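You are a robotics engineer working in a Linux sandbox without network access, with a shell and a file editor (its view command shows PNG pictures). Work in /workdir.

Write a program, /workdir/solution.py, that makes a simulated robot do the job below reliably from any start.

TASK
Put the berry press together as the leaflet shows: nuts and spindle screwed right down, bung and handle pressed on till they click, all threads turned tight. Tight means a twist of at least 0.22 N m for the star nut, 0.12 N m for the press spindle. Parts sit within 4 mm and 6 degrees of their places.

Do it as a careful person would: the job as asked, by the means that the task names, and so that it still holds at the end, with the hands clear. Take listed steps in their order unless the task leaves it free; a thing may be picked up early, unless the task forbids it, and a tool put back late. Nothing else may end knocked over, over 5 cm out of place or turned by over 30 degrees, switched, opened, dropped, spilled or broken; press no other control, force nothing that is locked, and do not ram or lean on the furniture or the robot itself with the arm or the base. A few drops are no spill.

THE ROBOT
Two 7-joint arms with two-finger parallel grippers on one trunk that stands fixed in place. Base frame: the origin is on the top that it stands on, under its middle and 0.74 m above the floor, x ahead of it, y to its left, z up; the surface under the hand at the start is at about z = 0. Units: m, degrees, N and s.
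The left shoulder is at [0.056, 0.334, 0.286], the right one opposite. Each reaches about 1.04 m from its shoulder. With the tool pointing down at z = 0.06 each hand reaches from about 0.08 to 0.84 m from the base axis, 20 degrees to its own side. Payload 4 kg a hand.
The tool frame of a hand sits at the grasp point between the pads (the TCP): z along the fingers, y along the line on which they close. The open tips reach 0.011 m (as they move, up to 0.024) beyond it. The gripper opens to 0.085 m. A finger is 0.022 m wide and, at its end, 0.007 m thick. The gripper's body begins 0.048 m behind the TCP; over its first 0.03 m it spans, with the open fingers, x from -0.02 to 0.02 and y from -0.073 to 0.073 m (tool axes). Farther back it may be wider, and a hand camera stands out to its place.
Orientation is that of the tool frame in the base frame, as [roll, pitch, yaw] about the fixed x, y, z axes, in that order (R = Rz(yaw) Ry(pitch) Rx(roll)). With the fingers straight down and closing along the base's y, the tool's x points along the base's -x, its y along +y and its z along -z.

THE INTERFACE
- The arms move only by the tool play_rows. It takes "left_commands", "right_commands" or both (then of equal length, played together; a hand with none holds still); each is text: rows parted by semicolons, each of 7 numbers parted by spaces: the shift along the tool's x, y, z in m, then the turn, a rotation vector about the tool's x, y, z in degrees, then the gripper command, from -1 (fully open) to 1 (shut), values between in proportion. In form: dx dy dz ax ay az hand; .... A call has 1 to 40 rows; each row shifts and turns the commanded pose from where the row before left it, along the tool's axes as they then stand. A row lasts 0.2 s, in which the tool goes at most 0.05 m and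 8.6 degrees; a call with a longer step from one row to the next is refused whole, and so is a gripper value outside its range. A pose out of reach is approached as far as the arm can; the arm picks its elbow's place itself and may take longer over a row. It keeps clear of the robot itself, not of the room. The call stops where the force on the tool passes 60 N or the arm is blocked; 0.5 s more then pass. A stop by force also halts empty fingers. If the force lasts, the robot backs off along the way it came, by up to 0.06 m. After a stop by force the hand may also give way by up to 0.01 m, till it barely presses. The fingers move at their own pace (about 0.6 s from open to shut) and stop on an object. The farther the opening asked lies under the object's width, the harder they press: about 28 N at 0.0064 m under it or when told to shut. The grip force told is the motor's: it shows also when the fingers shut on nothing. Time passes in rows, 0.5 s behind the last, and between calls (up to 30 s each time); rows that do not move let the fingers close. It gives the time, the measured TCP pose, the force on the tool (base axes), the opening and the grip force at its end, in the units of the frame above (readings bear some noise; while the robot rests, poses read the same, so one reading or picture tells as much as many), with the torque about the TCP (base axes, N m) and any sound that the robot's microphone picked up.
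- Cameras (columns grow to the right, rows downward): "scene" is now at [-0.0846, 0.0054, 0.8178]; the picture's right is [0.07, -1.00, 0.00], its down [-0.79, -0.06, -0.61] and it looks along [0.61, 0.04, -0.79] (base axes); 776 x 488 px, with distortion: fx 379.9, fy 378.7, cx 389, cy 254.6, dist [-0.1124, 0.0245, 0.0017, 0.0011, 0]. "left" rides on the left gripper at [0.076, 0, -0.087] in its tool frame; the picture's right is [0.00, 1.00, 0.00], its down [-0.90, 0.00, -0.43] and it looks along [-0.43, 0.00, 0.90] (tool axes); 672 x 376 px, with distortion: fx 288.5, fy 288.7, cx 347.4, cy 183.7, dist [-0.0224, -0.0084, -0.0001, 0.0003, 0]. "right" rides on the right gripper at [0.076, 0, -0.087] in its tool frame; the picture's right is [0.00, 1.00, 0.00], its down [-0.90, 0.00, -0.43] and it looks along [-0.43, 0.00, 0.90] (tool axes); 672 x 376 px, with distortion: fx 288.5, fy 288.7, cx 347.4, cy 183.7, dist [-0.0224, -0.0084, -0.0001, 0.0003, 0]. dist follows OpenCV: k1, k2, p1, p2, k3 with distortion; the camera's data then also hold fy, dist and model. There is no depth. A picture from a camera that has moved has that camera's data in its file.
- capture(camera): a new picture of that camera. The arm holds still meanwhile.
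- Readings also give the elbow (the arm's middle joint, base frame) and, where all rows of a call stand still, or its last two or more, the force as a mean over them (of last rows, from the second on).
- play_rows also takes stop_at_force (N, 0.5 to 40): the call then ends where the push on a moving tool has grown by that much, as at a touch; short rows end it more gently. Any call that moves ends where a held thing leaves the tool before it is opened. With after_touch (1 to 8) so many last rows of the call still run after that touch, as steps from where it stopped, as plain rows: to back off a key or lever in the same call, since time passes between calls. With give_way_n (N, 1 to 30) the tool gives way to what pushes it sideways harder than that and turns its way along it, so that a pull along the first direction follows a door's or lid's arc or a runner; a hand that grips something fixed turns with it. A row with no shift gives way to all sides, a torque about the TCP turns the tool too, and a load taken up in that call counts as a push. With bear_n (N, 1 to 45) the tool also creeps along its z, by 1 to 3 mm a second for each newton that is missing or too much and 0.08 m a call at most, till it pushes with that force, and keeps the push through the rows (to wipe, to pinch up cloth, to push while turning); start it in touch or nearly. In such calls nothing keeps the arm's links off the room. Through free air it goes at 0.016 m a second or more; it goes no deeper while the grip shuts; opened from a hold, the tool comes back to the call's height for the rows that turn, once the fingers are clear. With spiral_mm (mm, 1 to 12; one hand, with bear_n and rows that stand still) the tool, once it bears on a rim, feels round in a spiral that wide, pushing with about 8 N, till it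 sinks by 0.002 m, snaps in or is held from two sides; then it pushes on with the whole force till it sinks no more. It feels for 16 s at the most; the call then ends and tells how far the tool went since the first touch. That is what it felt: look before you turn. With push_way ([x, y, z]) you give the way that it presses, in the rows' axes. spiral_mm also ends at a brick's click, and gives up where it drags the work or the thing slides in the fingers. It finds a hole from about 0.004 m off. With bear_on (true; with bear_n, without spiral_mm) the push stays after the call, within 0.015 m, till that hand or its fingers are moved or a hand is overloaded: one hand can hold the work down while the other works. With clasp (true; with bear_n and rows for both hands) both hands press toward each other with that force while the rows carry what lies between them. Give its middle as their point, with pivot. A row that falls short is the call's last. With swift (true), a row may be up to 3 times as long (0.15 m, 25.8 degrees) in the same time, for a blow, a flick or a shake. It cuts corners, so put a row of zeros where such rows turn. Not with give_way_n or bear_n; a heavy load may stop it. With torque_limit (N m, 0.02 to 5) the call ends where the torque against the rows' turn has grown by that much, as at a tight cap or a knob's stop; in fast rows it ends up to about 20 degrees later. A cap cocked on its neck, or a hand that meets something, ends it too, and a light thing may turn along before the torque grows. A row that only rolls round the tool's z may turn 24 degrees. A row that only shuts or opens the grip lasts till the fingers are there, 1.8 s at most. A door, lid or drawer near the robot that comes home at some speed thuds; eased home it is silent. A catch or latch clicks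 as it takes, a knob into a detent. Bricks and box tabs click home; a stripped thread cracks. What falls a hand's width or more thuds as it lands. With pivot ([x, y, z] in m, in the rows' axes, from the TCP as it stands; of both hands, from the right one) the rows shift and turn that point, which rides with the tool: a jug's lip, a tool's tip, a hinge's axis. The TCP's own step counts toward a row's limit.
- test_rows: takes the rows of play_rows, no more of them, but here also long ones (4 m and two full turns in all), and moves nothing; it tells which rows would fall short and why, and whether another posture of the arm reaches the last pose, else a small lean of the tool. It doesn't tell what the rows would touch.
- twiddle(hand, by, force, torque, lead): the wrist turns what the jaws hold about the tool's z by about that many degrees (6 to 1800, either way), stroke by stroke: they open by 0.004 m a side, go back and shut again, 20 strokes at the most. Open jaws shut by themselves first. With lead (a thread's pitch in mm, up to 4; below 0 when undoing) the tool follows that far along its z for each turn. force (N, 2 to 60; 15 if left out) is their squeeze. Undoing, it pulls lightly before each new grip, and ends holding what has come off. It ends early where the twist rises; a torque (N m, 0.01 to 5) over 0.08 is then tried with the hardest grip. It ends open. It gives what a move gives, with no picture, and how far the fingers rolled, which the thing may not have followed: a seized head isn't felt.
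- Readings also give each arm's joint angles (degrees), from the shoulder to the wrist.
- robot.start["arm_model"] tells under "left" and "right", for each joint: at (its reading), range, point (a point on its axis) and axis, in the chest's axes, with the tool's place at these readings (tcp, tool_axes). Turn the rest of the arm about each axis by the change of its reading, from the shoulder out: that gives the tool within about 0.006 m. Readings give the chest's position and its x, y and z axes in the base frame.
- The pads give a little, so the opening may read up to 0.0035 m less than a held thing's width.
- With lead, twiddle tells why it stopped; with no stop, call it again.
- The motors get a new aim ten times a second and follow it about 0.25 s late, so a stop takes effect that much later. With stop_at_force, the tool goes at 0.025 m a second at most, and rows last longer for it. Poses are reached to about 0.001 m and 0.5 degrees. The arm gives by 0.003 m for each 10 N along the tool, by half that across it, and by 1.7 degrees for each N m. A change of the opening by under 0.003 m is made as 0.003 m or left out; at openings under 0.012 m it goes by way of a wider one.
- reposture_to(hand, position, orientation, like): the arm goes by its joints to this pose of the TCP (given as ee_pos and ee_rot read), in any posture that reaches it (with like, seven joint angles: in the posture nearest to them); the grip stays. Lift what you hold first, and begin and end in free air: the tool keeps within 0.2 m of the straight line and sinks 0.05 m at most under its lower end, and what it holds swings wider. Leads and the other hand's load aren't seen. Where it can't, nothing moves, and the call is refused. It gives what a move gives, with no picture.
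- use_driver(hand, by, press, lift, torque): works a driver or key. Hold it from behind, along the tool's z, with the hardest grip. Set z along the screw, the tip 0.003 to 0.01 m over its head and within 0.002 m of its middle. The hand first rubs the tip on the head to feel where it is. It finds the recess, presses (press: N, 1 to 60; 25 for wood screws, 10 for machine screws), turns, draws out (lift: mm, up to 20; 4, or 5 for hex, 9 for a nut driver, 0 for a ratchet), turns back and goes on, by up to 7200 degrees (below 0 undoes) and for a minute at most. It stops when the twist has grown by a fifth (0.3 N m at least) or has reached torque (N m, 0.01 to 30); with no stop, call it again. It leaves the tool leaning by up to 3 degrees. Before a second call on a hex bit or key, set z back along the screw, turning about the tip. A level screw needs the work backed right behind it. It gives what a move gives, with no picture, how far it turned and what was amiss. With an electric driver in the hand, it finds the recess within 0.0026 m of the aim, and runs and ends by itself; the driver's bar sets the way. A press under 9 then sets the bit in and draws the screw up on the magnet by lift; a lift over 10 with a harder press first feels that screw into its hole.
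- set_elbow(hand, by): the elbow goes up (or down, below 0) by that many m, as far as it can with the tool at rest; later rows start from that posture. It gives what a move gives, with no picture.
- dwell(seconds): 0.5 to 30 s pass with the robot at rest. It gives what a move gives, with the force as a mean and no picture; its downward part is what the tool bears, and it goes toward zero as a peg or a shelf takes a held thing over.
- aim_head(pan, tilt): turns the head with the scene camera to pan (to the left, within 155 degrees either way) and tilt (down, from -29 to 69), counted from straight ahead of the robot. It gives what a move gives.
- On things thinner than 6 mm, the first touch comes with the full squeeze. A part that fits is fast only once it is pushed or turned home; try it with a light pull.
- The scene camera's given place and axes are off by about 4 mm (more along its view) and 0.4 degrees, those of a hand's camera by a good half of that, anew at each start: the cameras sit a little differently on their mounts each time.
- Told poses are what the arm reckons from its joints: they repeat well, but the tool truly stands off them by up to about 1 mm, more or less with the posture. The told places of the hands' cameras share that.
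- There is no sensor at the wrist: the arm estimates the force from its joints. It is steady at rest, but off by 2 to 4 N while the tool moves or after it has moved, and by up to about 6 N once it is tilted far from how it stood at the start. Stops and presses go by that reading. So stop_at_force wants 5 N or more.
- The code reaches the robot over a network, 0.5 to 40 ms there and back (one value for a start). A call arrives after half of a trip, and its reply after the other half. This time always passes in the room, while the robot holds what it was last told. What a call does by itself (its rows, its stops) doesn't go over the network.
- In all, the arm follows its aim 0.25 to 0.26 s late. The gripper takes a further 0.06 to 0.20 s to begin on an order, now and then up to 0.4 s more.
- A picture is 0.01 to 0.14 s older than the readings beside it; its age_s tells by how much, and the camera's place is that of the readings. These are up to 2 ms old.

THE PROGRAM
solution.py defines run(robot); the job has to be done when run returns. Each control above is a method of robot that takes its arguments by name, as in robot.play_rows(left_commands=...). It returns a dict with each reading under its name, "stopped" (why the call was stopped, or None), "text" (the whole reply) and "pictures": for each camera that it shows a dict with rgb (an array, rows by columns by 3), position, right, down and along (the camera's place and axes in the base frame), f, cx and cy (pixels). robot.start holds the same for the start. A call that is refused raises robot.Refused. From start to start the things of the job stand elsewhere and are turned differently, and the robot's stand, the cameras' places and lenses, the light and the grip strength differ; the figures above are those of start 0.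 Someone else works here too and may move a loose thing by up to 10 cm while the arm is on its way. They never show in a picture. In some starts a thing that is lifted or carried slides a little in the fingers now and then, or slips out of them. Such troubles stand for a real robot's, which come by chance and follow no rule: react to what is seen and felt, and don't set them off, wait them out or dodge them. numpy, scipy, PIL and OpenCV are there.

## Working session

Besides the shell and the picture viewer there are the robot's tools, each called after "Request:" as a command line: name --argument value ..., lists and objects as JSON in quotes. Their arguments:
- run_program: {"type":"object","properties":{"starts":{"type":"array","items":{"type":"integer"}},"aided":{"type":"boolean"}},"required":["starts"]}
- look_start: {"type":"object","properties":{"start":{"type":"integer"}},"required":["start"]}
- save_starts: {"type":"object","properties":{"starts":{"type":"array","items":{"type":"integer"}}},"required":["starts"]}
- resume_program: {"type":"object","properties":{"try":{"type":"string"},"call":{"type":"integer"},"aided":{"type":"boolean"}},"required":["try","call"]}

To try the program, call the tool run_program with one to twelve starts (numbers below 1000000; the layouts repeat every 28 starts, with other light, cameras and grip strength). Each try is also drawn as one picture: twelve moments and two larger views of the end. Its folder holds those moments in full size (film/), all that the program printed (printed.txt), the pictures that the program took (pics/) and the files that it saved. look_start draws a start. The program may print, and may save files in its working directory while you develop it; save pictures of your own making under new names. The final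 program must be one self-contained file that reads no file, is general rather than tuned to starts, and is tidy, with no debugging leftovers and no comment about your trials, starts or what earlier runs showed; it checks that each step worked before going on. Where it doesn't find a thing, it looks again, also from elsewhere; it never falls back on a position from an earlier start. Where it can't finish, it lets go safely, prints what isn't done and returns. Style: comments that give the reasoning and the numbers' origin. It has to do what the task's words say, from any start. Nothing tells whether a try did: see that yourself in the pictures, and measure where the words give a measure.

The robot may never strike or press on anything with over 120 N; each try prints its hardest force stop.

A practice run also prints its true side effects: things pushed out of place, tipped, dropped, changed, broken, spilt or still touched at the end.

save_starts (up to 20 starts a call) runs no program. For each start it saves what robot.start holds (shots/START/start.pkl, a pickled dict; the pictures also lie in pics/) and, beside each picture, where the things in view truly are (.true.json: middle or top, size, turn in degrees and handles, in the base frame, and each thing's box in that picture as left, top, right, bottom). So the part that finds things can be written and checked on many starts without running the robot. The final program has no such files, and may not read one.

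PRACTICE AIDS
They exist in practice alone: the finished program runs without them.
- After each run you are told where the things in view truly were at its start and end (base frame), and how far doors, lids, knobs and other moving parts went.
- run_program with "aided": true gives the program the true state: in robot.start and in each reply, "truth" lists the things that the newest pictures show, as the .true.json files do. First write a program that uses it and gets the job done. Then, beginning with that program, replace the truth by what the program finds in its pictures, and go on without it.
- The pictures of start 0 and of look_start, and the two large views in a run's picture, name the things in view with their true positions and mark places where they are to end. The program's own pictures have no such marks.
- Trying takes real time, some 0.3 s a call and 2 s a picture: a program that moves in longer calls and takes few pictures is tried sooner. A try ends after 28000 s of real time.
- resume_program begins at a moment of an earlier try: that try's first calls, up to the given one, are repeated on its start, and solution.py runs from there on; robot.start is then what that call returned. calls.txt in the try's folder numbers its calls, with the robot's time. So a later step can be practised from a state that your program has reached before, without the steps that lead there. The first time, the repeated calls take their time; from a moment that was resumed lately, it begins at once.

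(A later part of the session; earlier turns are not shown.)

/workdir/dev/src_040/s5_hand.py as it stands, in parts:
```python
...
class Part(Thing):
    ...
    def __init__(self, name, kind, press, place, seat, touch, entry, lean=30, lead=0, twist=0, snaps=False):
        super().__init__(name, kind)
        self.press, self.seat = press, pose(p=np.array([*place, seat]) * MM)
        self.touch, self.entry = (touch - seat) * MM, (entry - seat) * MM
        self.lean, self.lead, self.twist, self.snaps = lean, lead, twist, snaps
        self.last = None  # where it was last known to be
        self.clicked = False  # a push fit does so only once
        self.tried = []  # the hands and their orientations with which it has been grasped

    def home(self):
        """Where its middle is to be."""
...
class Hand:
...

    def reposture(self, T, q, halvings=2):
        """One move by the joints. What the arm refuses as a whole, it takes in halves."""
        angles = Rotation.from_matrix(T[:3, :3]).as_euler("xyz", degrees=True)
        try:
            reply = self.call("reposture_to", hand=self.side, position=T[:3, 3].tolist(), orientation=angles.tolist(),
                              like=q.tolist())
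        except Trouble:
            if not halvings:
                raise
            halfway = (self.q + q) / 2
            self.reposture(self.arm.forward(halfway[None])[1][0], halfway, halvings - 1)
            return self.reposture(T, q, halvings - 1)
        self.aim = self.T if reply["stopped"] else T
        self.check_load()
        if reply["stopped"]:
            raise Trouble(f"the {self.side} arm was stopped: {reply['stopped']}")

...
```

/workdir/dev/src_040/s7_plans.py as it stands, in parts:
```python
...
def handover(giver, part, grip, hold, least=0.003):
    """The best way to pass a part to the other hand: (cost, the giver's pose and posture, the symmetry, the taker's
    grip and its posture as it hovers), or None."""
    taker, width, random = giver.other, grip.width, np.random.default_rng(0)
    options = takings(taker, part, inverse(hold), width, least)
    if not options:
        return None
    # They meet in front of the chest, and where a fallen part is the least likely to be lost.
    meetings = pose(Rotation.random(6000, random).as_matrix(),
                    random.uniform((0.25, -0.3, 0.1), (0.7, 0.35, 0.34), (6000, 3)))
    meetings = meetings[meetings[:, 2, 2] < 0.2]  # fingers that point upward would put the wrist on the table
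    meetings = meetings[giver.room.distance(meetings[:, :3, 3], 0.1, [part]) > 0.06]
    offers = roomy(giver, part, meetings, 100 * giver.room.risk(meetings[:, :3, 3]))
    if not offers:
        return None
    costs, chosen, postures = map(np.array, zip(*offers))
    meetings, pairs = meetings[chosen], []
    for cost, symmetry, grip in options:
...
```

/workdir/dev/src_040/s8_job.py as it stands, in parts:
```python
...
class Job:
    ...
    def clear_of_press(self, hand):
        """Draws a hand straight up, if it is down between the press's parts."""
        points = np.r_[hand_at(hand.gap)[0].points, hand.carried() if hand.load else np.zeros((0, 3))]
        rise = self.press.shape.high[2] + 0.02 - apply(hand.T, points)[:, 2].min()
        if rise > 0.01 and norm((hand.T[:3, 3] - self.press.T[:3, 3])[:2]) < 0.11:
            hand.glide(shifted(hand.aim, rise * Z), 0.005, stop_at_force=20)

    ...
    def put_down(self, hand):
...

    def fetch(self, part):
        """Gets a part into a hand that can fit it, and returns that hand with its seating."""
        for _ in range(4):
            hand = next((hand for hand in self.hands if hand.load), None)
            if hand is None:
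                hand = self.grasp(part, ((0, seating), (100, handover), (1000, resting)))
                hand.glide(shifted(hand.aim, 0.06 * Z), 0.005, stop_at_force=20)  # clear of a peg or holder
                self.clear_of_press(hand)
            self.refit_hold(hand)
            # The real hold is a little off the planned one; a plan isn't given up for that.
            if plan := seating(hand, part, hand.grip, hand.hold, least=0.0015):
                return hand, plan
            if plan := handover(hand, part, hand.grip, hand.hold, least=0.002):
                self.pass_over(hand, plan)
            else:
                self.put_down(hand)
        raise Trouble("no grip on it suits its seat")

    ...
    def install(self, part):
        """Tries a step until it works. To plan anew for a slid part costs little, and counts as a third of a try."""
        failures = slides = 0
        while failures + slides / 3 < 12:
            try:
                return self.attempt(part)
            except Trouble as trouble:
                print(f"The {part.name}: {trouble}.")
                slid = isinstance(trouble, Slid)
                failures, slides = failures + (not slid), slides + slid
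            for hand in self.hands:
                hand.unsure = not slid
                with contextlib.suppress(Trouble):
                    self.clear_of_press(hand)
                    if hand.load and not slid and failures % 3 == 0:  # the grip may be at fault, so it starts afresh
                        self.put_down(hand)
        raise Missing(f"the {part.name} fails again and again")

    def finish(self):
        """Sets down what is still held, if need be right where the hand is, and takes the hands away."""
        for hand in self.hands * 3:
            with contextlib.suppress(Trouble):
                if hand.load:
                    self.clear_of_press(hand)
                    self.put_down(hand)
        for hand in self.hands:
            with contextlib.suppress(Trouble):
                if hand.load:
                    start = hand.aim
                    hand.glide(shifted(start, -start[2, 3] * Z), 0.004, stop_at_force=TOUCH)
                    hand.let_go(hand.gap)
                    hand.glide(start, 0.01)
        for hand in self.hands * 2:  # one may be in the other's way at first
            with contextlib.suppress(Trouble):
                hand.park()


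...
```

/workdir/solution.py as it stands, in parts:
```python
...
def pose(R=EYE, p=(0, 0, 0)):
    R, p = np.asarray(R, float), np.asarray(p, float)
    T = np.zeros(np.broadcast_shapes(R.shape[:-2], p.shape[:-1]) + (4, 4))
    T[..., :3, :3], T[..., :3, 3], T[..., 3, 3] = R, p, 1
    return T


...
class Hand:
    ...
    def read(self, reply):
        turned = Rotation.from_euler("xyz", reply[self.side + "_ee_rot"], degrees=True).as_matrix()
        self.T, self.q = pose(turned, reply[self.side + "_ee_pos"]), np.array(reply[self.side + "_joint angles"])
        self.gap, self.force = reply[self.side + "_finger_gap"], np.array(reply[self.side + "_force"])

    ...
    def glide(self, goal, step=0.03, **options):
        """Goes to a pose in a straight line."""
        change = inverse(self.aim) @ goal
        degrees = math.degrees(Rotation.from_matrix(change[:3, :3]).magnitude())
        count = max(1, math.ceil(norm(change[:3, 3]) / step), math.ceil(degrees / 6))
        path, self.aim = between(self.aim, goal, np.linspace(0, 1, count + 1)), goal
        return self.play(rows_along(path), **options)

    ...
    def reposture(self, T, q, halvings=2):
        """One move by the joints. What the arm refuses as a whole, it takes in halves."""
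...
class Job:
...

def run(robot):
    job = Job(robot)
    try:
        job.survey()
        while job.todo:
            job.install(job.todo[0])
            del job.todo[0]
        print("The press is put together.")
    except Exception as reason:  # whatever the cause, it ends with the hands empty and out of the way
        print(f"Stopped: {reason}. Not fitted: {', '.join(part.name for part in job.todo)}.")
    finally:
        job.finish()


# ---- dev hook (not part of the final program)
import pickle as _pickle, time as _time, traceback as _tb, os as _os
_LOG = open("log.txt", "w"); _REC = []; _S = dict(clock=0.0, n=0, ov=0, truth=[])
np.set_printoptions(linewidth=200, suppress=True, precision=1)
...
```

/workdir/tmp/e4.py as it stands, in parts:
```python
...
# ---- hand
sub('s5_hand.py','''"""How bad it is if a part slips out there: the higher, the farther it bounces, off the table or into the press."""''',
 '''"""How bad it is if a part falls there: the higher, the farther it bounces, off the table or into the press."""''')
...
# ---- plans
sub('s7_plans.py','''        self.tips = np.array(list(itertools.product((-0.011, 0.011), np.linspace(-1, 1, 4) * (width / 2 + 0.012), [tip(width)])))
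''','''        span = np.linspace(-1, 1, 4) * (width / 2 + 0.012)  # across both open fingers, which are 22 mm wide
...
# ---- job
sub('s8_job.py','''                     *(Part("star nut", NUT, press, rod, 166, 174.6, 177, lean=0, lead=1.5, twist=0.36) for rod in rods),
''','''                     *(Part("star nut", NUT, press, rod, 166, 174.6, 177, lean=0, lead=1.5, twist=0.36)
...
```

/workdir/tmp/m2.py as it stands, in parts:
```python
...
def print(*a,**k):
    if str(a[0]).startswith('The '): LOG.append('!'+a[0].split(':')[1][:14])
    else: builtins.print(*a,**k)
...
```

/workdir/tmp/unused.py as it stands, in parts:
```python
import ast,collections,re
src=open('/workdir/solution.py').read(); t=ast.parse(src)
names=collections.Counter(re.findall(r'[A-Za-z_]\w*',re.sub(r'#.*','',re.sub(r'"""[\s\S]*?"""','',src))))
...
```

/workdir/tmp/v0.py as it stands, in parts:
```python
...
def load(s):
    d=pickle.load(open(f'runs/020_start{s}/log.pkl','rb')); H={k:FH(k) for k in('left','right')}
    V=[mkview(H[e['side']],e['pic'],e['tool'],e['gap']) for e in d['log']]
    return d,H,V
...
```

```bash
cd /workdir && sed -n '/ATTEMPT handle/,/DONE handle/p' runs/043_start1171/log.txt | cut -c1-150 | head -40; python - <<'E'
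import pickle,numpy as np
np.set_printoptions(linewidth=200,suppress=True,precision=0)
R=pickle.load(open('runs/043_start1171/rec.pkl','rb'))
i0=next(i for i,r in enumerate(R) if isinstance(r[2],str))
for i in range(i0-5,i0+12):
    n,k,r=R[i]
    if n=='reposture_to':
        print(i,k['hand'],np.array(k['position'])*1e3,np.array(k['orientation']),np.array(k['like']), r if isinstance(r,str) else np.array(r[k['hand']+'_joint angles']))
    else: print(i,n)
r=R[i0-1][2]; print(np.array(r['left_ee_pos'])*1e3,r['left_ee_rot'],r['left_joint angles'],r['left_elbow'],r['right_elbow'])
print(R[0][2]['arm_model']['right']['range'])
E
```

```text
[  1230 #407 c 133] ATTEMPT handle
[  1230 #407 c 138]   pick handle ('left', 16, array([46. ,  0. , -0.9]), array([0., 0., 1.]), 'lean', 0)
[  1248 #414 c 138]   search handle r0.01 n1 -> 1.24 mid [542.9 526.8  11. ] tilt 180 err [ 0.9  0.8 -1. ]
[  1248 #414 c 138]   confirm handle 1.24 d [0.4 0.3 0. ] r [ 0.3 -0.7 -0.1] mid [543.  526.8  11.1] tilt 179 err [ 1.   0.8 -0.9]
[  1254 #417 c 139]   closed left 16.8 of 16
[  1258 #420 c 139]   held handle 1.21  vs grip d [ 0.3 -0.   0.2] r [0.  1.  0.2] mid [543.3 527.2  70.1] tilt 179 err [1.3 0.2 0.1]
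[  1258 #420 c 139]   pass_over
[  1268 #425 c 139]   held handle 1.22  vs grip d [ 0.3 -0.   0.2] r [0.  1.  0.1] mid [603.2 140.5 247.8] tilt 97 err [ 1.2  0.5 -0.2]
[  1271 #428 c 139] REFUSED reposture_to [628.9  57.5 236.3] it found no way there; nothing moved
[  1273 #430 c 139] REFUSED reposture_to [628.9  57.5 236.3] it found no way there; nothing moved
[  1274 #432 c 139] REFUSED reposture_to [628.9  57.5 236.3] it found no way there; nothing moved
[  1274 #432 c 139] TROUBLE in pass_over : the right arm refuses: it found no way there; nothing moved
[  1274 #432 c 139] ATTEMPT handle
[  1285 #439 c 140]   HELD2 handle 0.90 vs grip d [ 0.1 -0.1  0.8] r [-0.   0.9  0.1] mid [603.2 139.6 247.6] tilt 97 err [ 1.2 -0.4 -0.4]
[  1290 #441 c 140]   pass_over
[  1292 #444 c 141]   held handle 1.28  vs grip d [ 0.2 -0.   0.9] r [-0.   1.5  0.1] mid [603.1 140.1 247.5] tilt 98 err [ 1.1  0.1 -0.5]
[  1296 #447 c 141] REFUSED reposture_to [629.6  57.4 236.1] it found no way there; nothing moved
[  1297 #449 c 141] REFUSED reposture_to [629.6  57.4 236.1] it found no way there; nothing moved
[  1299 #451 c 141] REFUSED reposture_to [629.6  57.4 236.1] it found no way there; nothing moved
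[  1299 #451 c 141] TROUBLE in pass_over : the right arm refuses: it found no way there; nothing moved
[  1299 #451 c 141] ATTEMPT handle
[  1308 #458 c 141]   HELD2 handle 0.89 vs grip d [ 0.2 -0.1  1.1] r [-0.1  1.5  0. ] mid [603.2 139.9 247.5] tilt 98 err [ 1.2 -0.1 -0.5]
[  1314 #460 c 142]   pass_over
[  1316 #463 c 142]   held handle 1.29  vs grip d [ 0.2 -0.   1.1] r [-0.   1.7  0. ] mid [603.1 140.  247.6] tilt 98 err [ 1.1 -0.  -0.4]
[  1320 #466 c 142] REFUSED reposture_to [629.8  57.3 236.1] it found no way there; nothing moved
[  1322 #468 c 142] REFUSED reposture_to [629.8  57.3 236.1] it found no way there; nothing moved
[  1323 #470 c 142] REFUSED reposture_to [629.8  57.3 236.1] it found no way there; nothing moved
[  1323 #470 c 142] TROUBLE in pass_over : the right arm refuses: it found no way there; nothing moved
[  1323 #470 c 142]   put_down
[  1352 #485 c 144]   HELD2 handle 1.25 vs grip d [-0.3 -0.   1.9] r [-0.1  1.5  0. ] mid [ 495.8 -198.5   88.7] tilt 180 err [-0.2 -0.5 -0.3]
[  1375 #493 c 144] ATTEMPT handle
[  1375 #493 c 145]   pick handle ('left', 16, array([46. ,  0. , -3.9]), array([0., 0., 1.]), 'lean', 0)
[  1378 #497 c 146]   search handle r0.01 n1 -> 1.29 mid [ 496.1 -200.7   20. ] tilt 180 err [ 0.1 -0.7 -1. ]
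[  1378 #497 c 146]   confirm handle 1.32 d [ 0.6 -1.6  0. ] r [-0.8  0.   0.2] mid [ 496.1 -200.6   20. ] tilt 179 err [ 0.1 -0.6 -1. ]
[  1384 #500 c 146]   closed left 16.8 of 16
[  1387 #503 c 146]   held handle 1.03  vs grip d [-0.1 -0.  -0.1] r [-0.   1.8  0.1] mid [ 496.1 -201.1   80.3] tilt 178 err [ 0.1 -0.1 -0.7]
[  1387 #503 c 146]   pass_over
[  1391 #505 c 147] REFUSED reposture_to [614.6  -8.2 246.1] it found no way there; nothing moved
[  1392 #507 c 147] REFUSED reposture_to [614.6  -8.2 246.1] it found no way there; nothing moved
[  1396 #511 c 147]   held handle 1.14  vs grip d [-0.2 -0.  -0.2] r [-0.   1.6  0.1] mid [648.2 -28.7 272.7] tilt 83 err [ 0.2 -1.7  0.7]
359 play_rows
360 play_rows
361 dwell
362 capture
363 left [444. 213. 100.] [-161.   17.  102.] [ -4.  38.  -8. 101. -18.  57. -90.] [ -3.  38.  -7. 101. -19.  57. -90.]
364 left [521. 193. 126.] [148. -61. -69.] [-18.  59.  -6.  85. -50.  83. 130.] it found no way there; nothing moved
365 left [467. 191. 103.] [140.  23.  -2.] [-11.  49.  -7.  93. -34.  70.  20.] [-11.  48.  -7.  93. -34.  70.  20.]
366 left [521. 193. 126.] [148. -61. -69.] [-18.  59.  -6.  85. -50.  83. 130.] [-18.  59.  -6.  85. -50.  83. 130.]
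367 dwell
368 capture
369 play_rows
370 right [532. 142. 189.] [154. -15. 173.] [ 30.  50.  -6.  59. -26.  66. 146.] [ 28.  50.  -9.  59. -24.  66. 145.]
371 dwell
372 capture
373 dwell
374 capture
375 play_rows
[444. 213. 100.] [-161.3, 16.7, 101.8] [-3.2, 38.3, -7.2, 101.0, -18.9, 57.1, -89.5] [0.319, 0.3498, 0.617] [0.1129, -0.354, 0.703]
[[-175.0, 175.0], [-126.0, 126.0], [-175.0, 175.0], [2.0, 145.0], [-175.0, 175.0], [-117.0, 117.0], [-175.0, 175.0]]
```

```bash
cd /workdir && cat > tmp/rf.py <<'E'
import pickle,sys,glob,numpy as np
np.set_printoptions(linewidth=200,suppress=True,precision=0)
for d in sys.argv[1:]:
    R=pickle.load(open(d+'/rec.pkl','rb'))
    last=None;print(d)
    for i,(n,k,r) in enumerate(R):
        if isinstance(r,str) and n=='reposture_to':
            h=k['hand'];o='left' if h=='right' else 'right'
            print(i,h,'from',np.array(last[h+'_joint angles']),'to',np.array(k['like']),'p',np.array(k['position'])*1e3,'other',np.array(last[o+'_ee_pos'])*1e3, 'next ok' if not isinstance(R[i+1][2],str) else 'next refused')
        elif not isinstance(r,str) and 'left_ee_pos' in r: last=r
E
python tmp/rf.py runs/043_start1171 $(ls -d runs/034_start46 runs/034_start75 runs/035_start107 runs/035_start136 runs/036_start259 runs/040_start631 2>/dev/null) 2>&1 | cut -c1-190
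```

```text
runs/043_start1171
364 left from [ -3.  38.  -7. 101. -19.  57. -90.] to [-18.  59.  -6.  85. -50.  83. 130.] p [521. 193. 126.] other [ 483. -500.  589.] next ok
428 right from [-10.  44. -12.  49. -34.  93. -22.] to [ -0.  80. -25.  48. -69.  90.  15.] p [629.  57. 236.] other [558. 138. 264.] next ok
430 right from [ -6.  62. -19.  48. -51.  92.  -4.] to [ -0.  80. -25.  48. -69.  90.  15.] p [629.  57. 236.] other [558. 138. 264.] next ok
432 right from [ -3.  71. -23.  48. -59.  91.   5.] to [ -0.  80. -25.  48. -69.  90.  15.] p [629.  57. 236.] other [558. 138. 264.] next ok
447 right from [ -9.  44.  -9.  49. -36.  94.  58.] to [ -1.  79. -25.  48. -69.  90.  15.] p [630.  57. 236.] other [558. 138. 264.] next ok
449 right from [ -5.  61. -16.  49. -53.  92.  37.] to [ -1.  79. -25.  48. -69.  90.  15.] p [630.  57. 236.] other [558. 138. 264.] next ok
451 right from [ -2.  70. -20.  48. -61.  92.  26.] to [ -1.  79. -25.  48. -69.  90.  15.] p [630.  57. 236.] other [558. 138. 264.] next ok
466 right from [-11.  44. -13.  48. -34.  94.  57.] to [ -0.  80. -25.  46. -68.  91.  14.] p [630.  57. 236.] other [558. 138. 264.] next ok
468 right from [ -6.  62. -19.  47. -51.  92.  35.] to [ -0.  80. -25.  46. -68.  91.  14.] p [630.  57. 236.] other [558. 138. 264.] next ok
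470 right from [ -3.  71. -23.  47. -59.  91.  24.] to [ -0.  80. -25.  46. -68.  91.  14.] p [630.  57. 236.] other [558. 138. 264.] next ok
505 left from [ 18.  56. -22.  44. -29.  95.  45.] to [ -7.  74. -26.  61. -67.  88.  72.] p [615.  -8. 246.] other [ 483. -499.  589.] next ok
507 left from [  5.  65. -26.  52. -46.  91.  58.] to [ -7.  74. -26.  61. -67.  88.  72.] p [615.  -8. 246.] other [ 483. -499.  589.] next ok
runs/034_start46
100 left from [ 17.  68.  -7.  36.  29.  61. 121.] to [ -7.  55. -22.  50.  -6.  85.  27.] p [647. 201. 180.] other [ 483. -500.  588.] next ok
runs/034_start75
411 left from [-15.  55. -12.  66. -10.  78.  33.] to [-18.  69. -27. 106. -46.  84.  -8.] p [312.  72. 195.] other [ 483. -499.  588.] next ok
413 left from [-16.  62. -19.  86. -28.  81.  12.] to [-18.  69. -27. 106. -46.  84.  -8.] p [312.  72. 195.] other [ 483. -499.  588.] next ok
476 left from [-24.  57. -33.  82.  -0.  82. -41.] to [-33.  68. -27.  92. -41.  99. -24.] p [407. 200. 230.] other [ 484. -500.  589.] next ok
478 left from [-29.  63. -31.  87. -20.  90. -33.] to [-33.  68. -27.  92. -41.  99. -24.] p [407. 200. 230.] other [ 484. -500.  589.] next ok
runs/035_start107
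376 left from [ -3.  38.  -6. 101. -19.  57. -90.] to [-18.  59.  -6.  85. -50.  83. 130.] p [521. 193. 126.] other [ 484. -499.  588.] next ok
439 right from [-18.  45. -12.  56. -35.  90. -83.] to [-15.  83. -24.  61. -70.  83. -67.] p [672. -73. 144.] other [654.  34. 113.] next ok
441 right from [-17.  64. -19.  58. -52.  86. -75.] to [-15.  83. -24.  61. -70.  83. -67.] p [672. -73. 144.] other [654.  34. 113.] next ok
runs/035_start136
381 left from [ -0.  45. -28.  90. -19. 106.  -3.] to [-18.  69. -27. 106. -46.  84.  -8.] p [312.  72. 195.] other [ 483. -499.  588.] next ok
383 left from [ -9.  57. -27.  98. -33.  95.  -6.] to [-18.  69. -27. 106. -46.  84.  -8.] p [312.  72. 195.] other [ 483. -499.  588.] next ok
runs/036_start259
32 right from [ 40.   7. -33.  98.  13.  91.   4.] to [ 86.   8. -26. 101.  23.  91.  43.] p [ 78. -51. 329.] other [483. 499. 589.] next ok
34 right from [ 62.   8. -31.  99.  18.  92.  23.] to [ 86.   8. -26. 101.  23.  91.  43.] p [ 78. -51. 329.] other [483. 499. 589.] next ok
36 right from [ 73.   8. -30. 100.  21.  92.  33.] to [ 86.   8. -26. 101.  23.  91.  43.] p [ 78. -51. 329.] other [483. 499. 589.] next ok
runs/040_start631
87 left from [-32.  52. -36.  73. -35.  82.  83.] to [-26.  67. -50.  84. -38.  97.  82.] p [398. 107. 331.] other [ 483. -499.  588.] next ok
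```

```bash
cd /workdir && grep -n -E " 12(6[6-9]|7[0-9])\.[0-9] s" runs/043_start1171/calls.txt; python - <<'E'
import pickle
R=pickle.load(open('runs/043_start1171/rec.pkl','rb'))
k=R[432][1]
src=''.join(open(f'src/{n}').read() for n in sorted(__import__('os').listdir('src')) if n.endswith('.py'))
src+=f'''

def run(robot):
    np.set_printoptions(linewidth=200, suppress=True, precision=1)
    k={k!r}
    job=Job(robot); hand=job.hands[1]
    T=pose(Rotation.from_euler("xyz",k["orientation"],degrees=True).as_matrix(),k["position"]); q=np.array(k["like"])
    T0,q0=hand.T,hand.q
    hand.opening=hand.gap
    print("at",hand.q,hand.T[:3,3]*1e3,"goal",q,T[:3,3]*1e3)
    for h in (0,1,2,3):
        try:
            hand.reposture(T,q,h); print("ok with",h,hand.q); break
        except Trouble as e: print(h,e,hand.q)
    hand.reposture(T0,q0,2); print("back",hand.q)
    r=hand.glide(T); print("glide",r["stopped"],hand.q,(hand.T[:3,3]-T[:3,3])*1e3,r["text"][:300])
'''
open('solution.py','w').write(src)
E
```

```text
422:422 1266.6 s reposture_to
423:423 1267.6 s dwell
424:424 1267.6 s capture
425:425 1268.7 s play_rows
426:426 1271.3 s reposture_to
427:427 1273.0 s reposture_to
428:428 1274.2 s reposture_to
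429:429 1275.2 s dwell
430:430 1275.2 s capture
431:431 1277.7 s reposture_to
432:432 1279.9 s reposture_to
```

Request:
resume_program --try "043_start1171" --call 428 --aided true

```text
start 1171: the program ran to its end; ended at 1279 s after 6 calls; force stops 0; side effects: press handle is still touched; picture: runs/044_start1171/film.png
truly, at the start (base frame, m): berry press base middle [0.469, 0.02, 0.089], turned -175.0 degrees; drain plate middle [0.64, -0.2, 0.024], turned 92.0 degrees; press basket middle [0.626, -0.343, 0.052], turned -174.0 degrees; wooden ram middle [0.462, -0.275, 0.055], turned -146.0 degrees; press yoke middle [0.55, 0.296, 0.02], turned 94.0 degrees; spacer sleeve middle [0.452, 0.213, 0.075], turned 92.0 degrees; spacer sleeve middle [0.45, 0.283, 0.075], turned 92.0 degrees; star nut middle [0.612, 0.226, 0.02], turned 38.0 degrees; star nut middle [0.631, 0.296, 0.02], turned 88.0 degrees; press spindle middle [0.424, 0.393, 0.021], turned -13.0 degrees; press handle middle [0.542, 0.526, 0.012], turned -159.0 degrees; outlet bung middle [0.679, 0.336, 0.018], turned 135.0 degrees; berry press leaflet middle [0.226, 0.019, 0.133], turned 90.0 degrees; press fittings board middle [0.549, 0.326, 0.02], turned 92.0 degrees
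truly, at the end (base frame, m): berry press base middle [0.469, 0.02, 0.089], turned -175.0 degrees; drain plate middle [0.471, 0.002, 0.037], turned 117.0 degrees; press basket middle [0.471, 0.001, 0.071], turned -126.0 degrees; wooden ram middle [0.47, 0.002, 0.098], turned -117.0 degrees; press yoke middle [0.47, 0.002, 0.161], turned 5.0 degrees; spacer sleeve middle [0.556, 0.009, 0.084], turned 48.0 degrees; spacer sleeve middle [0.385, -0.006, 0.084], turned 69.0 degrees; star nut middle [0.555, 0.009, 0.177], turned -93.0 degrees; star nut middle [0.386, -0.006, 0.177], turned 37.0 degrees; press spindle middle [0.47, 0.002, 0.19], turned 130.0 degrees; press handle middle [0.602, 0.14, 0.248], turned -162.0 degrees; outlet bung middle [0.463, 0.078, 0.046], turned 154.0 degrees; press fittings board middle [0.549, 0.326, 0.02], turned 92.0 degrees; berry press leaflet middle [0.226, 0.019, 0.133], turned 90.0 degrees; press parts board middle [0.574, -0.277, 0.005], turned 92.0 degrees
truly, parts that move: citrus press lever turns from 80 (shut) to 0 (open) degrees: 80 at the start, 80 to 80 on the way, 80 at the end
at [ -3.2  70.7 -22.9  48.  -59.   90.6   5.3] [629.3  14.6 263.6] goal [ -0.4  79.6 -25.2  47.8 -68.7  90.3  14.9] [628.9  57.5 236.3]
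0 the right arm refuses: it found no way there; nothing moved [ -3.2  70.7 -22.9  48.  -59.   90.6   5.3]
ok with 1 [ -0.1  79.5 -24.1  48.  -69.8  90.7  15.3]
back [ -3.4  70.6 -23.3  48.3 -58.8  90.2   5.3]
glide None [ -1.5  80.7 -29.2  47.1 -65.   89.   13.9] [-0.4 -0.3  0.1] clock: 1278.5
left_ee_pos: [0.5582, 0.1382, 0.2637]
left_ee_rot: [97.5, 18.1, 18.6]
left_force: [-3.8, -1.4, 1.7]
left_ft_torque: [0.18, 0.0, 0.58]
left_finger_gap: 0.0168
left_gripper_force: 39.7
left_joint angles: [-19.4, 44.6, -7.7, 111.0, -86.8, 77.7, 46.7]
left_elbow: [0.336, 0.433, 0.586]
righ
```

```bash
cd /workdir && python - <<'E'
def sub(f,a,b):
    s=open('src/'+f).read(); assert s.count(a)==1,(f,a,s.count(a)); open('src/'+f,'w').write(s.replace(a,b))
sub('s5_hand.py','''    def reposture(self, T, q, halvings=2):
        """One move by the joints. What the arm refuses as a whole, it takes in halves."""''',
'''    def reposture(self, T, q, halvings=4):
        """One move by the joints. What the arm refuses as a whole, it takes in halves, down to about 3 degrees."""''')
sub('s5_hand.py','''        self.tried = []  # the hands and their orientations with which it has been grasped
''','''        self.tried = []  # the hands and their orientations with which it has been grasped
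        self.failures = 0  # of attempts to fit it
''')
sub('s7_plans.py','''    taker, width, random = giver.other, grip.width, np.random.default_rng(0)
''','''    taker, width = giver.other, grip.width
''')
sub('s7_plans.py','''    # They meet in front of the chest, and where a fallen part is the least likely to be lost.
''','''    # They meet in front of the chest, and where a fallen part is the least likely to be lost.
    random = np.random.default_rng(part.failures)  # after a failure there are other meetings to choose from
''')
sub('s8_job.py','''        failures = slides = 0
        while failures + slides / 3 < 12:
''','''        slides = 0
        while part.failures + slides / 3 < 12:
''')
sub('s8_job.py','''                failures, slides = failures + (not slid), slides + slid
''','''                part.failures, slides = part.failures + (not slid), slides + slid
''')
sub('s8_job.py','''                    self.clear_of_press(hand)
                    if hand.load and not slid and failures % 3 == 0:  # the grip may be at fault, so it starts afresh
                        self.put_down(hand)
''','''                    self.clear_of_press(hand)
            if not slid and part.failures % 3 == 0:  # the grip may be at fault, so it starts afresh
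                self.unload()
''')
sub('s8_job.py','''        for hand in self.hands * 3:
            with contextlib.suppress(Trouble):
                if hand.load:
                    self.clear_of_press(hand)
                    self.put_down(hand)
        for hand in self.hands:
''','''        self.unload()
        for hand in self.hands:
''')
sub('s8_job.py','''    def fetch(self, part):
''','''    def unload(self):
        """Sets down whatever is held. A part that turns out to have slid needs another go."""
        for hand in self.hands * 3:
            with contextlib.suppress(Trouble):
                if hand.load:
                    self.clear_of_press(hand)
                    self.put_down(hand)

    def fetch(self, part):
''')
E
./mk.sh && awk 'length>120' src/*.py | wc -l; diff -r src dev/src_040 | grep -c '^[<>]'; cp -r src dev/src_045
```

```text
2093 solution.py
0
32
```

Request:
run_program --starts '[1171,1204,1234,1264,1294,1324]' --aided true

```text
start 1171: the program ran to its end; ended at 1360 s after 491 calls; force stops 0; side effects: none; picture: runs/045_start1171/film.png
truly, at the start (base frame, m): berry press base middle [0.469, 0.02, 0.089], turned -175.0 degrees; drain plate middle [0.64, -0.2, 0.024], turned 92.0 degrees; press basket middle [0.626, -0.343, 0.052], turned -174.0 degrees; wooden ram middle [0.462, -0.275, 0.055], turned -146.0 degrees; press yoke middle [0.55, 0.296, 0.02], turned 94.0 degrees; spacer sleeve middle [0.452, 0.213, 0.075], turned 92.0 degrees; spacer sleeve middle [0.45, 0.283, 0.075], turned 92.0 degrees; star nut middle [0.612, 0.226, 0.02], turned 38.0 degrees; star nut middle [0.631, 0.296, 0.02], turned 88.0 degrees; press spindle middle [0.424, 0.393, 0.021], turned -13.0 degrees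; press handle middle [0.542, 0.526, 0.012], turned -159.0 degrees; outlet bung middle [0.679, 0.336, 0.018], turned 135.0 degrees; berry press leaflet middle [0.226, 0.019, 0.133], turned 90.0 degrees; press fittings board middle [0.549, 0.326, 0.02], turned 92.0 degrees
truly, at the end (base frame, m): berry press base middle [0.469, 0.02, 0.089], turned -175.0 degrees; drain plate middle [0.47, 0.002, 0.037], turned 114.0 degrees; press basket middle [0.471, 0.002, 0.071], turned -115.0 degrees; wooden ram middle [0.47, 0.002, 0.098], turned -121.0 degrees; press yoke middle [0.471, 0.002, 0.161], turned 5.0 degrees; spacer sleeve middle [0.555, 0.009, 0.084], turned 38.0 degrees; spacer sleeve middle [0.385, -0.006, 0.084], turned 69.0 degrees; star nut middle [0.555, 0.009, 0.177], turned 38.0 degrees; star nut middle [0.386, -0.006, 0.177], turned -82.0 degrees; press spindle middle [0.471, 0.002, 0.19], turned 14.0 degrees; press handle middle [0.471, 0.002, 0.234], turned -175.0 degrees; outlet bung middle [0.463, 0.078, 0.046], turned 157.0 degrees
truly, parts that move: citrus press lever turns from 80 (shut) to 0 (open) degrees: 80 at the start, 80 to 80 on the way, 80 at the end
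The spindle: it doesn't lie as it was seen before.
The spindle: it has slid in the fingers.
The press is put together.

start 1204: the program ran to its end; ended at 1273 s after 443 calls; force stops 0; side effects: none; picture: runs/045_start1204/film.png
truly, at the start (base frame, m): berry press base middle [0.462, 0.033, 0.089], turned 97.0 degrees; drain plate middle [0.643, -0.177, 0.024], turned -88.0 degrees; press basket middle [0.682, -0.336, 0.052], turned -51.0 degrees; wooden ram middle [0.43, -0.251, 0.055], turned -146.0 degrees; press yoke middle [0.528, 0.319, 0.02], turned 97.0 degrees; spacer sleeve middle [0.436, 0.231, 0.075], turned 95.0 degrees; spacer sleeve middle [0.43, 0.3, 0.075], turned 95.0 degrees; star nut middle [0.635, 0.249, 0.02], turned 95.0 degrees; star nut middle [0.661, 0.323, 0.02], turned -131.0 degrees; press spindle middle [0.434, 0.421, 0.021], turned -64.0 degrees; press handle middle [0.554, 0.483, 0.021], turned -34.0 degrees; outlet bung middle [0.583, 0.365, 0.018], turned 51.0 degrees; berry press leaflet middle [0.202, -0.041, 0.133], turned 101.0 degrees; press fittings board middle [0.526, 0.349, 0.02], turned 95.0 degrees; press parts board middle [0.538, -0.266, 0.005], turned 96.0 degrees
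truly, at the end (base frame, m): berry press base middle [0.462, 0.034, 0.089], turned 97.0 degrees; drain plate middle [0.444, 0.032, 0.037], turned -54.0 degrees; press basket middle [0.444, 0.032, 0.071], turned 44.0 degrees; wooden ram middle [0.444, 0.031, 0.098], turned -119.0 degrees; press yoke middle [0.444, 0.032, 0.161], turned 97.0 degrees; spacer sleeve middle [0.454, -0.053, 0.084], turned 72.0 degrees; spacer sleeve middle [0.433, 0.115, 0.084], turned 90.0 degrees; star nut middle [0.433, 0.116, 0.177], turned 71.0 degrees; star nut middle [0.455, -0.053, 0.177], turned -47.0 degrees; press spindle middle [0.444, 0.032, 0.19], turned 133.0 degrees; press handle middle [0.444, 0.032, 0.234], turned -83.0 degrees; outlet bung middle [0.52, 0.041, 0.046], turned 145.0 degrees; citrus press lever middle [0.19, 0.702, 0.386], turned to 80.0 degrees (shut 80.0, open 0.0)
truly, parts that move: citrus press lever turns from 80 (shut) to 0 (open) degrees: 80 at the start, 80 to 80 on the way, 80 at the end
The press is put together.

start 1234: the program ran to its end; ended at 1468 s after 543 calls; force stops 0; side effects: none; picture: runs/045_start1234/film.png
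truly, at the start (base frame, m): berry press base middle [0.443, 0.025, 0.089], turned -88.0 degrees; drain plate middle [0.638, -0.188, 0.024], turned 117.0 degrees; press basket middle [0.65, -0.343, 0.052], turned -177.0 degrees; wooden ram middle [0.412, -0.255, 0.055], turned -50.0 degrees; press yoke middle [0.54, 0.298, 0.02], turned 89.0 degrees; spacer sleeve middle [0.436, 0.223, 0.075], turned 87.0 degrees; spacer sleeve middle [0.44, 0.293, 0.075], turned 87.0 degrees; star nut middle [0.636, 0.213, 0.02], turned 87.0 degrees; star nut middle [0.599, 0.302, 0.02], turned -150.0 degrees; press spindle middle [0.407, 0.434, 0.021], turned 24.0 degrees; press handle middle [0.58, 0.482, 0.02], turned 103.0 degrees; outlet bung middle [0.615, 0.39, 0.018], turned -98.0 degrees; press fittings board middle [0.542, 0.328, 0.02], turned 87.0 degrees; berry press leaflet middle [0.2, -0.019, 0.133], turned 85.0 degrees; press parts board middle [0.541, -0.276, 0.005], turned 90.0 degrees
truly, at the end (base frame, m): berry press base middle [0.443, 0.025, 0.089], turned -88.0 degrees; drain plate middle [0.462, 0.026, 0.037], turned 148.0 degrees; press basket middle [0.463, 0.026, 0.071], turned -175.0 degrees; wooden ram middle [0.462, 0.026, 0.098], turned -27.0 degrees; press yoke middle [0.461, 0.026, 0.161], turned 92.0 degrees; spacer sleeve middle [0.458, 0.112, 0.084], turned 92.0 degrees; spacer sleeve middle [0.464, -0.058, 0.084], turned 98.0 degrees; star nut middle [0.465, -0.059, 0.177], turned 8.0 degrees; star nut middle [0.458, 0.111, 0.177], turned -178.0 degrees; press spindle middle [0.461, 0.026, 0.19], turned 118.0 degrees; press handle middle [0.461, 0.026, 0.234], turned 92.0 degrees; outlet bung middle [0.385, 0.023, 0.046], turned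 -112.0 degrees; citrus press lever middle [0.19, 0.702, 0.386], turned to 80.0 degrees (shut 80.0, open 0.0)
truly, parts that move: citrus press lever turns from 80 (shut) to 0 (open) degrees: 80 at the start, 80 to 80 on the way, 80 at the end
The bung: it has left the fingers.
The bung: it has left the fingers.
The yoke: the fingers have met something on their way to it.
The star nut: it has slid in the fingers.
The press is put together.

start 1264: the program ran to its end; ended at 1382 s after 465 calls; force stops 0; side effects: none; picture: runs/045_start1264/film.png
truly, at the start (base frame, m): berry press base middle [0.473, -0.007, 0.089], turned -50.0 degrees; drain plate middle [0.294, -0.116, 0.024], turned 132.0 degrees; press basket middle [0.315, -0.351, 0.052], turned 57.0 degrees; wooden ram middle [0.146, -0.177, 0.055], turned -95.0 degrees; press yoke middle [0.659, 0.215, 0.02], turned 41.0 degrees; spacer sleeve middle [0.534, 0.242, 0.075], turned 39.0 degrees; spacer sleeve middle [0.589, 0.286, 0.075], turned 39.0 degrees; star nut middle [0.66, 0.087, 0.02], turned 39.0 degrees; star nut middle [0.716, 0.169, 0.02], turned -95.0 degrees; press spindle middle [0.611, 0.363, 0.018], turned 159.0 degrees; press handle middle [0.813, 0.276, 0.021], turned 44.0 degrees; outlet bung middle [0.818, 0.203, 0.018], turned -127.0 degrees; press fittings board middle [0.683, 0.234, 0.02], turned 39.0 degrees; citrus press lever middle [0.702, 0.715, 0.386], turned to 80.0 degrees (shut 80.0, open 0.0); press parts board middle [0.264, -0.205, 0.005], turned 46.0 degrees; citrus press middle [0.721, 0.735, 0.14], turned 135.0 degrees
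truly, at the end (base frame, m): berry press base middle [0.473, -0.007, 0.089], turned -50.0 degrees; drain plate middle [0.489, 0.005, 0.037], turned 155.0 degrees; press basket middle [0.488, 0.006, 0.071], turned 8.0 degrees; wooden ram middle [0.488, 0.004, 0.098], turned -53.0 degrees; press yoke middle [0.487, 0.005, 0.161], turned 131.0 degrees; spacer sleeve middle [0.542, -0.059, 0.084], turned 25.0 degrees; spacer sleeve middle [0.432, 0.07, 0.084], turned 6.0 degrees; star nut middle [0.542, -0.06, 0.177], turned -15.0 degrees; star nut middle [0.432, 0.07, 0.177], turned 106.0 degrees; press spindle middle [0.487, 0.005, 0.19], turned 99.0 degrees; press handle middle [0.487, 0.005, 0.234], turned 130.0 degrees; outlet bung middle [0.429, -0.044, 0.046], turned 95.0 degrees; citrus press lever middle [0.702, 0.715, 0.386], turned to 80.0 degrees (shut 80.0, open 0.0)
truly, parts that move: citrus press lever turns from 80 (shut) to 0 (open) degrees: 80 at the start, 80 to 80 on the way, 80 at the end
The yoke: it doesn't lie as it was seen before.
The press is put together.

start 1294: the program ran to its end; ended at 1414 s after 503 calls; force stops 0; side effects: none; picture: runs/045_start1294/film.png
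truly, at the start (base frame, m): berry press base middle [0.437, 0.02, 0.089], turned 137.0 degrees; drain plate middle [0.413, -0.24, 0.024], turned 180.0 degrees; press basket middle [0.296, -0.363, 0.052], turned 119.0 degrees; wooden ram middle [0.212, -0.076, 0.055], turned -66.0 degrees; press yoke middle [0.658, 0.184, 0.02], turned 47.0 degrees; spacer sleeve middle [0.53, 0.198, 0.075], turned 45.0 degrees; spacer sleeve middle [0.58, 0.247, 0.075], turned 45.0 degrees; star nut middle [0.672, 0.057, 0.02], turned 45.0 degrees; star nut middle [0.725, 0.11, 0.02], turned 45.0 degrees; press spindle middle [0.507, 0.374, 0.012], turned 168.0 degrees; press handle middle [0.857, 0.31, 0.012], turned 118.0 degrees; outlet bung middle [0.792, 0.19, 0.018], turned -110.0 degrees; citrus press lever middle [0.701, 0.716, 0.386], turned to 80.0 degrees (shut 80.0, open 0.0); press parts board middle [0.262, -0.212, 0.005], turned 45.0 degrees; berry press leaflet middle [0.281, 0.256, 0.133], turned 47.0 degrees; press fittings board middle [0.679, 0.205, 0.02], turned 45.0 degrees
truly, at the end (base frame, m): berry press base middle [0.437, 0.02, 0.089], turned 138.0 degrees; drain plate middle [0.425, 0.007, 0.037], turned 174.0 degrees; press basket middle [0.424, 0.006, 0.071], turned -152.0 degrees; wooden ram middle [0.425, 0.005, 0.098], turned -36.0 degrees; press yoke middle [0.424, 0.007, 0.161], turned 138.0 degrees; spacer sleeve middle [0.362, 0.064, 0.084], turned 21.0 degrees; spacer sleeve middle [0.488, -0.05, 0.084], turned 13.0 degrees; star nut middle [0.488, -0.051, 0.177], turned 111.0 degrees; star nut middle [0.362, 0.064, 0.177], turned -7.0 degrees; press spindle middle [0.424, 0.007, 0.19], turned 123.0 degrees; press handle middle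 [0.424, 0.007, 0.234], turned -42.0 degrees; outlet bung middle [0.476, 0.063, 0.046], turned 90.0 degrees; citrus press lever middle [0.701, 0.716, 0.386], turned to 80.0 degrees (shut 80.0, open 0.0)
truly, parts that move: citrus press lever turns from 80 (shut) to 0 (open) degrees: 80 at the start, 80 to 80 on the way, 80 at the end
The yoke: the fingers have closed to 0 mm, not 30.
The press is put together.

start 1324: the program ran to its end; ended at 1522 s after 556 calls; force stops 0; side effects: none; picture: runs/045_start1324/film.png
truly, at the start (base frame, m): berry press base middle [0.505, 0.101, 0.089], turned 47.0 degrees; drain plate middle [0.479, -0.171, 0.024], turned -90.0 degrees; press basket middle [0.322, -0.237, 0.052], turned 45.0 degrees; wooden ram middle [0.203, -0.105, 0.055], turned 129.0 degrees; press yoke middle [0.718, 0.27, 0.02], turned 46.0 degrees; spacer sleeve middle [0.591, 0.286, 0.075], turned 44.0 degrees; spacer sleeve middle [0.641, 0.335, 0.075], turned 44.0 degrees; star nut middle [0.784, 0.092, 0.011], turned -170.0 degrees; star nut middle [0.779, 0.238, 0.02], turned 6.0 degrees; press spindle middle [0.678, 0.402, 0.021], turned 50.0 degrees; press handle middle [0.819, 0.4, 0.021], turned 100.0 degrees; outlet bung middle [0.835, 0.3, 0.018], turned -83.0 degrees; berry press leaflet middle [0.279, 0.204, 0.133], turned 47.0 degrees; press parts board middle [0.332, -0.141, 0.005], turned 45.0 degrees; press fittings board middle [0.739, 0.291, 0.02], turned 44.0 degrees
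truly, at the end (base frame, m): berry press base middle [0.505, 0.101, 0.089], turned 47.0 degrees; drain plate middle [0.491, 0.114, 0.037], turned -85.0 degrees; press basket middle [0.491, 0.114, 0.071], turned 121.0 degrees; wooden ram middle [0.491, 0.114, 0.098], turned 175.0 degrees; press yoke middle [0.491, 0.114, 0.161], turned 47.0 degrees; spacer sleeve middle [0.549, 0.175, 0.084], turned 36.0 degrees; spacer sleeve middle [0.434, 0.051, 0.084], turned 4.0 degrees; star nut middle [0.433, 0.051, 0.177], turned 144.0 degrees; star nut middle [0.549, 0.176, 0.177], turned -44.0 degrees; press spindle middle [0.491, 0.114, 0.19], turned -7.0 degrees; press handle middle [0.491, 0.114, 0.234], turned 47.0 degrees; outlet bung middle [0.547, 0.062, 0.046], turned 77.0 degrees
truly, parts that move: citrus press lever turns from 80 (shut) to 0 (open) degrees: 80 at the start, 80 to 80 on the way, 80 at the end
The bung: it has slid in the fingers.
The spindle: it doesn't lie as it was seen before.
The spindle: it doesn't lie as it was seen before.
The press is put together.
```

```bash
cd /workdir && sed -n '/ATTEMPT bung/,/DONE bung/p' runs/045_start1234/log.txt | cut -c1-150 | grep -v play_rows | head -40; echo; sed -n '/ATTEMPT yoke/,/DONE yoke/p' runs/045_start1234/log.txt | cut -c1-150 | head -16; echo;  sed -n '/ATTEMPT yoke/,/DONE yoke/p' runs/045_start1294/log.txt | cut -c1-150 | head -12
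```

```text
[   129 # 65 c  71] ATTEMPT bung
[   129 # 65 c  82]   pick bung ('left', 36, array([16.1,  0. , 18. ]), array([-1.,  0.,  0.]), 'lean', 4)
[   169 # 70 c  82]   search bung r0.01 n1 -> 1.41 mid [615.2 390.6  17.2] tilt 94 err [ 0.2  0.6 -0.8]
[   169 # 70 c  82]   confirm bung 1.32 d [-0.4  0.2  0.1] r [-0.   0.1  0.8] mid [615.1 390.6  17.1] tilt 94 err [ 0.1  0.6 -0.9]
[   175 # 73 c  83]   closed left 36.5 of 36
[   178 # 75 c  83] TROUBLE in attempt : it has left the fingers
[   178 # 75 c  83] ATTEMPT bung
[   178 # 75 c  83]   locate
[   194 # 84 c  84]   search bung r0.16 n3 -> 1.15 mid [614.9 391.6  17.2] tilt 94 err [-0.1  0.6 -0.8]
[   194 # 84 c  95]   pick bung ('left', 36, array([16.1,  0. , 18. ]), array([-1.,  0.,  0.]), 'lean', 4)
[   210 # 88 c  95]   search bung r0.01 n1 -> 1.38 mid [614.9 391.3  17.2] tilt 94 err [-0.1  0.3 -0.8]
[   210 # 88 c  95]   confirm bung 1.36 d [-0.2 -0.3  0.1] r [-0.   0.2 -0.4] mid [614.7 391.2  17.3] tilt 94 err [-0.3  0.2 -0.7]
[   216 # 91 c  95]   closed left 36.5 of 36
[   220 # 94 c  95]   held bung 1.09  vs grip d [-0.7 -0.4 -0.5] r [-0.1 -0.   0.1] mid [615.5 391.7  77.3] tilt 94 err [ 0.5 -0.3 -0.7]
[   220 # 94 c  95]   put_down
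[   223 # 96 c  96]     reposture_to {'hand': 'left', 'position': [0.5099975165085038, -0.17320329467070233, 0.10265470041530558], 'orientation': [-17
[   223 # 96 c  96] TROUBLE in put_down : it has left the fingers
[   223 # 96 c  96] ATTEMPT bung
[   223 # 96 c  96]   locate
[   245 #107 c  97]   search bung r0.16 n3 -> 1.28 mid [561.7  -2.9   8.2] tilt 94 err [ 0.7  0.1 -1.8]
[   245 #107 c 101]   pick bung ('right', 16, array([-19.7,   0. ,  24.7]), array([1. , 0. , 0.3]), 'lean', 11)
[   254 #111 c 101]   search bung r0.01 n1 -> 1.66 mid [562.1  -3.    8.1] tilt 94 err [ 1.1 -0.  -1.9]
[   254 #111 c 101]   confirm bung 1.67 d [ 0.3 -0.1  0.1] r [ 0.1  0.2 -1. ] mid [562.   -3.    8.3] tilt 94 err [ 1.  -0.  -1.7]
[   259 #114 c 101]   closed right 16.8 of 16
[   263 #117 c 101]   held bung 1.15  vs grip d [-0.4  0.1 -0.3] r [0.1 0.9 0.2] mid [561.6  -2.9  67.6] tilt 95 err [ 0.6  0.1 -1.4]
[   263 #117 c 101]   put_down
[   268 #122 c 101]   held bung 1.17  vs grip d [ 0.2 -0.1  0.1] r [ 0.1 -1.   0.2] mid [ 511.3 -173.5   86.5] tilt 92 err [ 0.3  0.5 -1.5]
[   280 #125 c 107]   pick bung ('right', 12, array([-18.,   0.,  -0.]), array([1., 0., 0.]), 'lean', 4)
[   289 #129 c 107]   search bung r0.01 n1 -> 1.58 mid [ 513.7 -172.5   17.1] tilt 94 err [-0.3 -0.5 -0.9]
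[   289 #129 c 107]   confirm bung 1.59 d [ 2.2  1.4 -0. ] r [ 0.2  0.1 -1.2] mid [ 513.7 -172.5   17.1] tilt 94 err [-0.3 -0.5 -0.9]
[   294 #132 c 107]   closed right 11.5 of 12
[   298 #135 c 108]   held bung 1.11  vs grip d [-0.4 -0.  -0.3] r [0.  0.3 0.1] mid [ 512.5 -172.4   76.9] tilt 94 err [ 0.5 -0.4 -2.1]
[   298 #135 c 108]   pass_over
[   314 #140 c 108]   held bung 1.10  vs grip d [-0.5 -0.  -0.3] r [0.  0.9 0.1] mid [300.8 127.8 141.5] tilt 52 err [-0.2  1.8 -1.5]
[   321 #147 c 109]   HELD2 bung 1.29 vs grip d [ 1.1  0.5 -1.9] r [ 0.1 -0.8  0. ] mid [300.4 125.4 142. ] tilt 51 err [-0.6 -0.6 -1. ]
[   326 #150 c 109]   closed left 16.0 of 16
[   335 #156 c 109]   held bung 0.77  vs grip d [-0.5 -0.  -0.4] r [0.1 0.7 0. ] mid [299.6 125.2 141.8] tilt 51 err [-0.4 -0.8 -1.2]
[   341 #161 c 109]   held bung 0.83  vs grip d [-0.5 -0.  -0.4] r [ 0.1  0.4 -0. ] mid [385.1  23.6 213.6] tilt 0 err [ 0.1  0.6 -1.4]
[   341 #161 c 109]   press 0.99 d [-0.5 -0.   0. ] r [ 0.  -0.   0.1] at [461.1  26.1  -0.7]
[   348 #164 c 109]   held bung 0.53  vs grip d [-0.1  0.  -0.1] r [ 0.  -0.4 -0. ] mid [383.5  22.6  72.2] tilt 1 err [ 0.5 -0.4 -1.8]

[   611 #311 c 142] ATTEMPT yoke
[   611 #311 c 145]   pick yoke ('left', 30, array([31. ,  0. , 25.2]), array([-0.,  0., -1.]), 'lean', 0)
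[   624 #317 c 145]   search yoke r0.01 n1 -> 0.99 mid [540.4 298.   18.9] tilt 0 err [ 0.4 -0.  -1.1]
[   624 #317 c 145]   confirm yoke 1.01 d [ 0.1  0.2 -0.1] r [ 0.2 -0.  -0.1] mid [540.4 298.1  18.4] tilt 0 err [ 0.4  0.1 -1.6]
[   628 #319 c 145]     play_rows {'stop_at_force': 7} ['stopped in row 13 (left hand): the force on the '] p [540.  266.6  41.4] F [ 1.8 -1.7  0.3] g
[   630 #321 c 145] TROUBLE in attempt : the fingers have met something on their way to it
[   630 #321 c 145] ATTEMPT yoke
[   630 #321 c 145]   locate
[   646 #330 c 148]   search yoke r0.20 n3 -> 1.03 mid [496.2 362.3  18.7] tilt 0 err [ 0.2  0.3 -1.3]
[   646 #330 c 148]   pick yoke ('left', 30, array([31. ,  0. , 25.2]), array([ 0.,  0., -1.]), 'lean', 0)
[   651 #334 c 148]   search yoke r0.01 n1 -> 1.00 mid [496.1 362.2  19.1] tilt 0 err [ 0.1  0.2 -0.9]
[   651 #334 c 148]   confirm yoke 1.01 d [-0.1 -0.1  0.1] r [-0.3 -0.1 -0.1] mid [496.1 362.2  18.8] tilt 0 err [ 0.1  0.2 -1.2]
[   656 #337 c 148]   closed left 30.1 of 30
[   660 #340 c 148]   held yoke 0.76  vs grip d [-0.3 -0.1 -0.2] r [-0.  -0.3 -0.1] mid [495.7 362.2  77.5] tilt 1 err [-0.3  0.2 -1.5]
[   666 #345 c 149]   held yoke 0.64  vs grip d [-0.2 -0.  -0.2] r [ 0.  -0.5 -0.2] mid [462.9  26.8 207.2] tilt 0 err [-0.1 -0.2 -1.8]
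[   666 #345 c 149]   press 0.94 d [-0.7  1.  -0. ] r [-0.   0.   0.2] at [461.7  27.4  -0.8]

[   517 #268 c 134] ATTEMPT yoke
[   517 #268 c 136]   pick yoke ('left', 30, array([ 3. ,  0. , 25.2]), array([-0.,  0., -1.]), 'lean', 0)
[   526 #273 c 136]   search yoke r0.01 n1 -> 1.12 mid [657.8 184.3  19.1] tilt 0 err [-0.2  0.3 -0.9]
[   526 #273 c 136]   confirm yoke 1.12 d [0.4 0.5 0.1] r [-0.1  0.2 -0. ] mid [657.8 184.2  18.8] tilt 0 err [-0.2  0.2 -1.2]
[   532 #276 c 136] TROUBLE in close_on : the fingers have closed to 0 mm, not 30
[   534 #278 c 136] ATTEMPT yoke
[   534 #278 c 136]   locate
[   551 #287 c 139]   search yoke r0.20 n3 -> 1.12 mid [661.2 276.5  18.7] tilt 0 err [-0.8 -0.5 -1.3]
[   551 #287 c 139]   pick yoke ('left', 30, array([31. ,  0. , 27.7]), array([-0.,  0., -1.]), 'lean', 0)
[   556 #291 c 139]   search yoke r0.01 n1 -> 1.10 mid [661.2 276.3  19. ] tilt 0 err [-0.8 -0.7 -1. ]
[   556 #291 c 139]   confirm yoke 1.11 d [ 0.1 -0.1  0.1] r [ 0.2 -0.2 -0. ] mid [661.2 276.4  18.8] tilt 0 err [-0.8 -0.6 -1.2]
[   562 #294 c 139]   closed left 30.0 of 30
```

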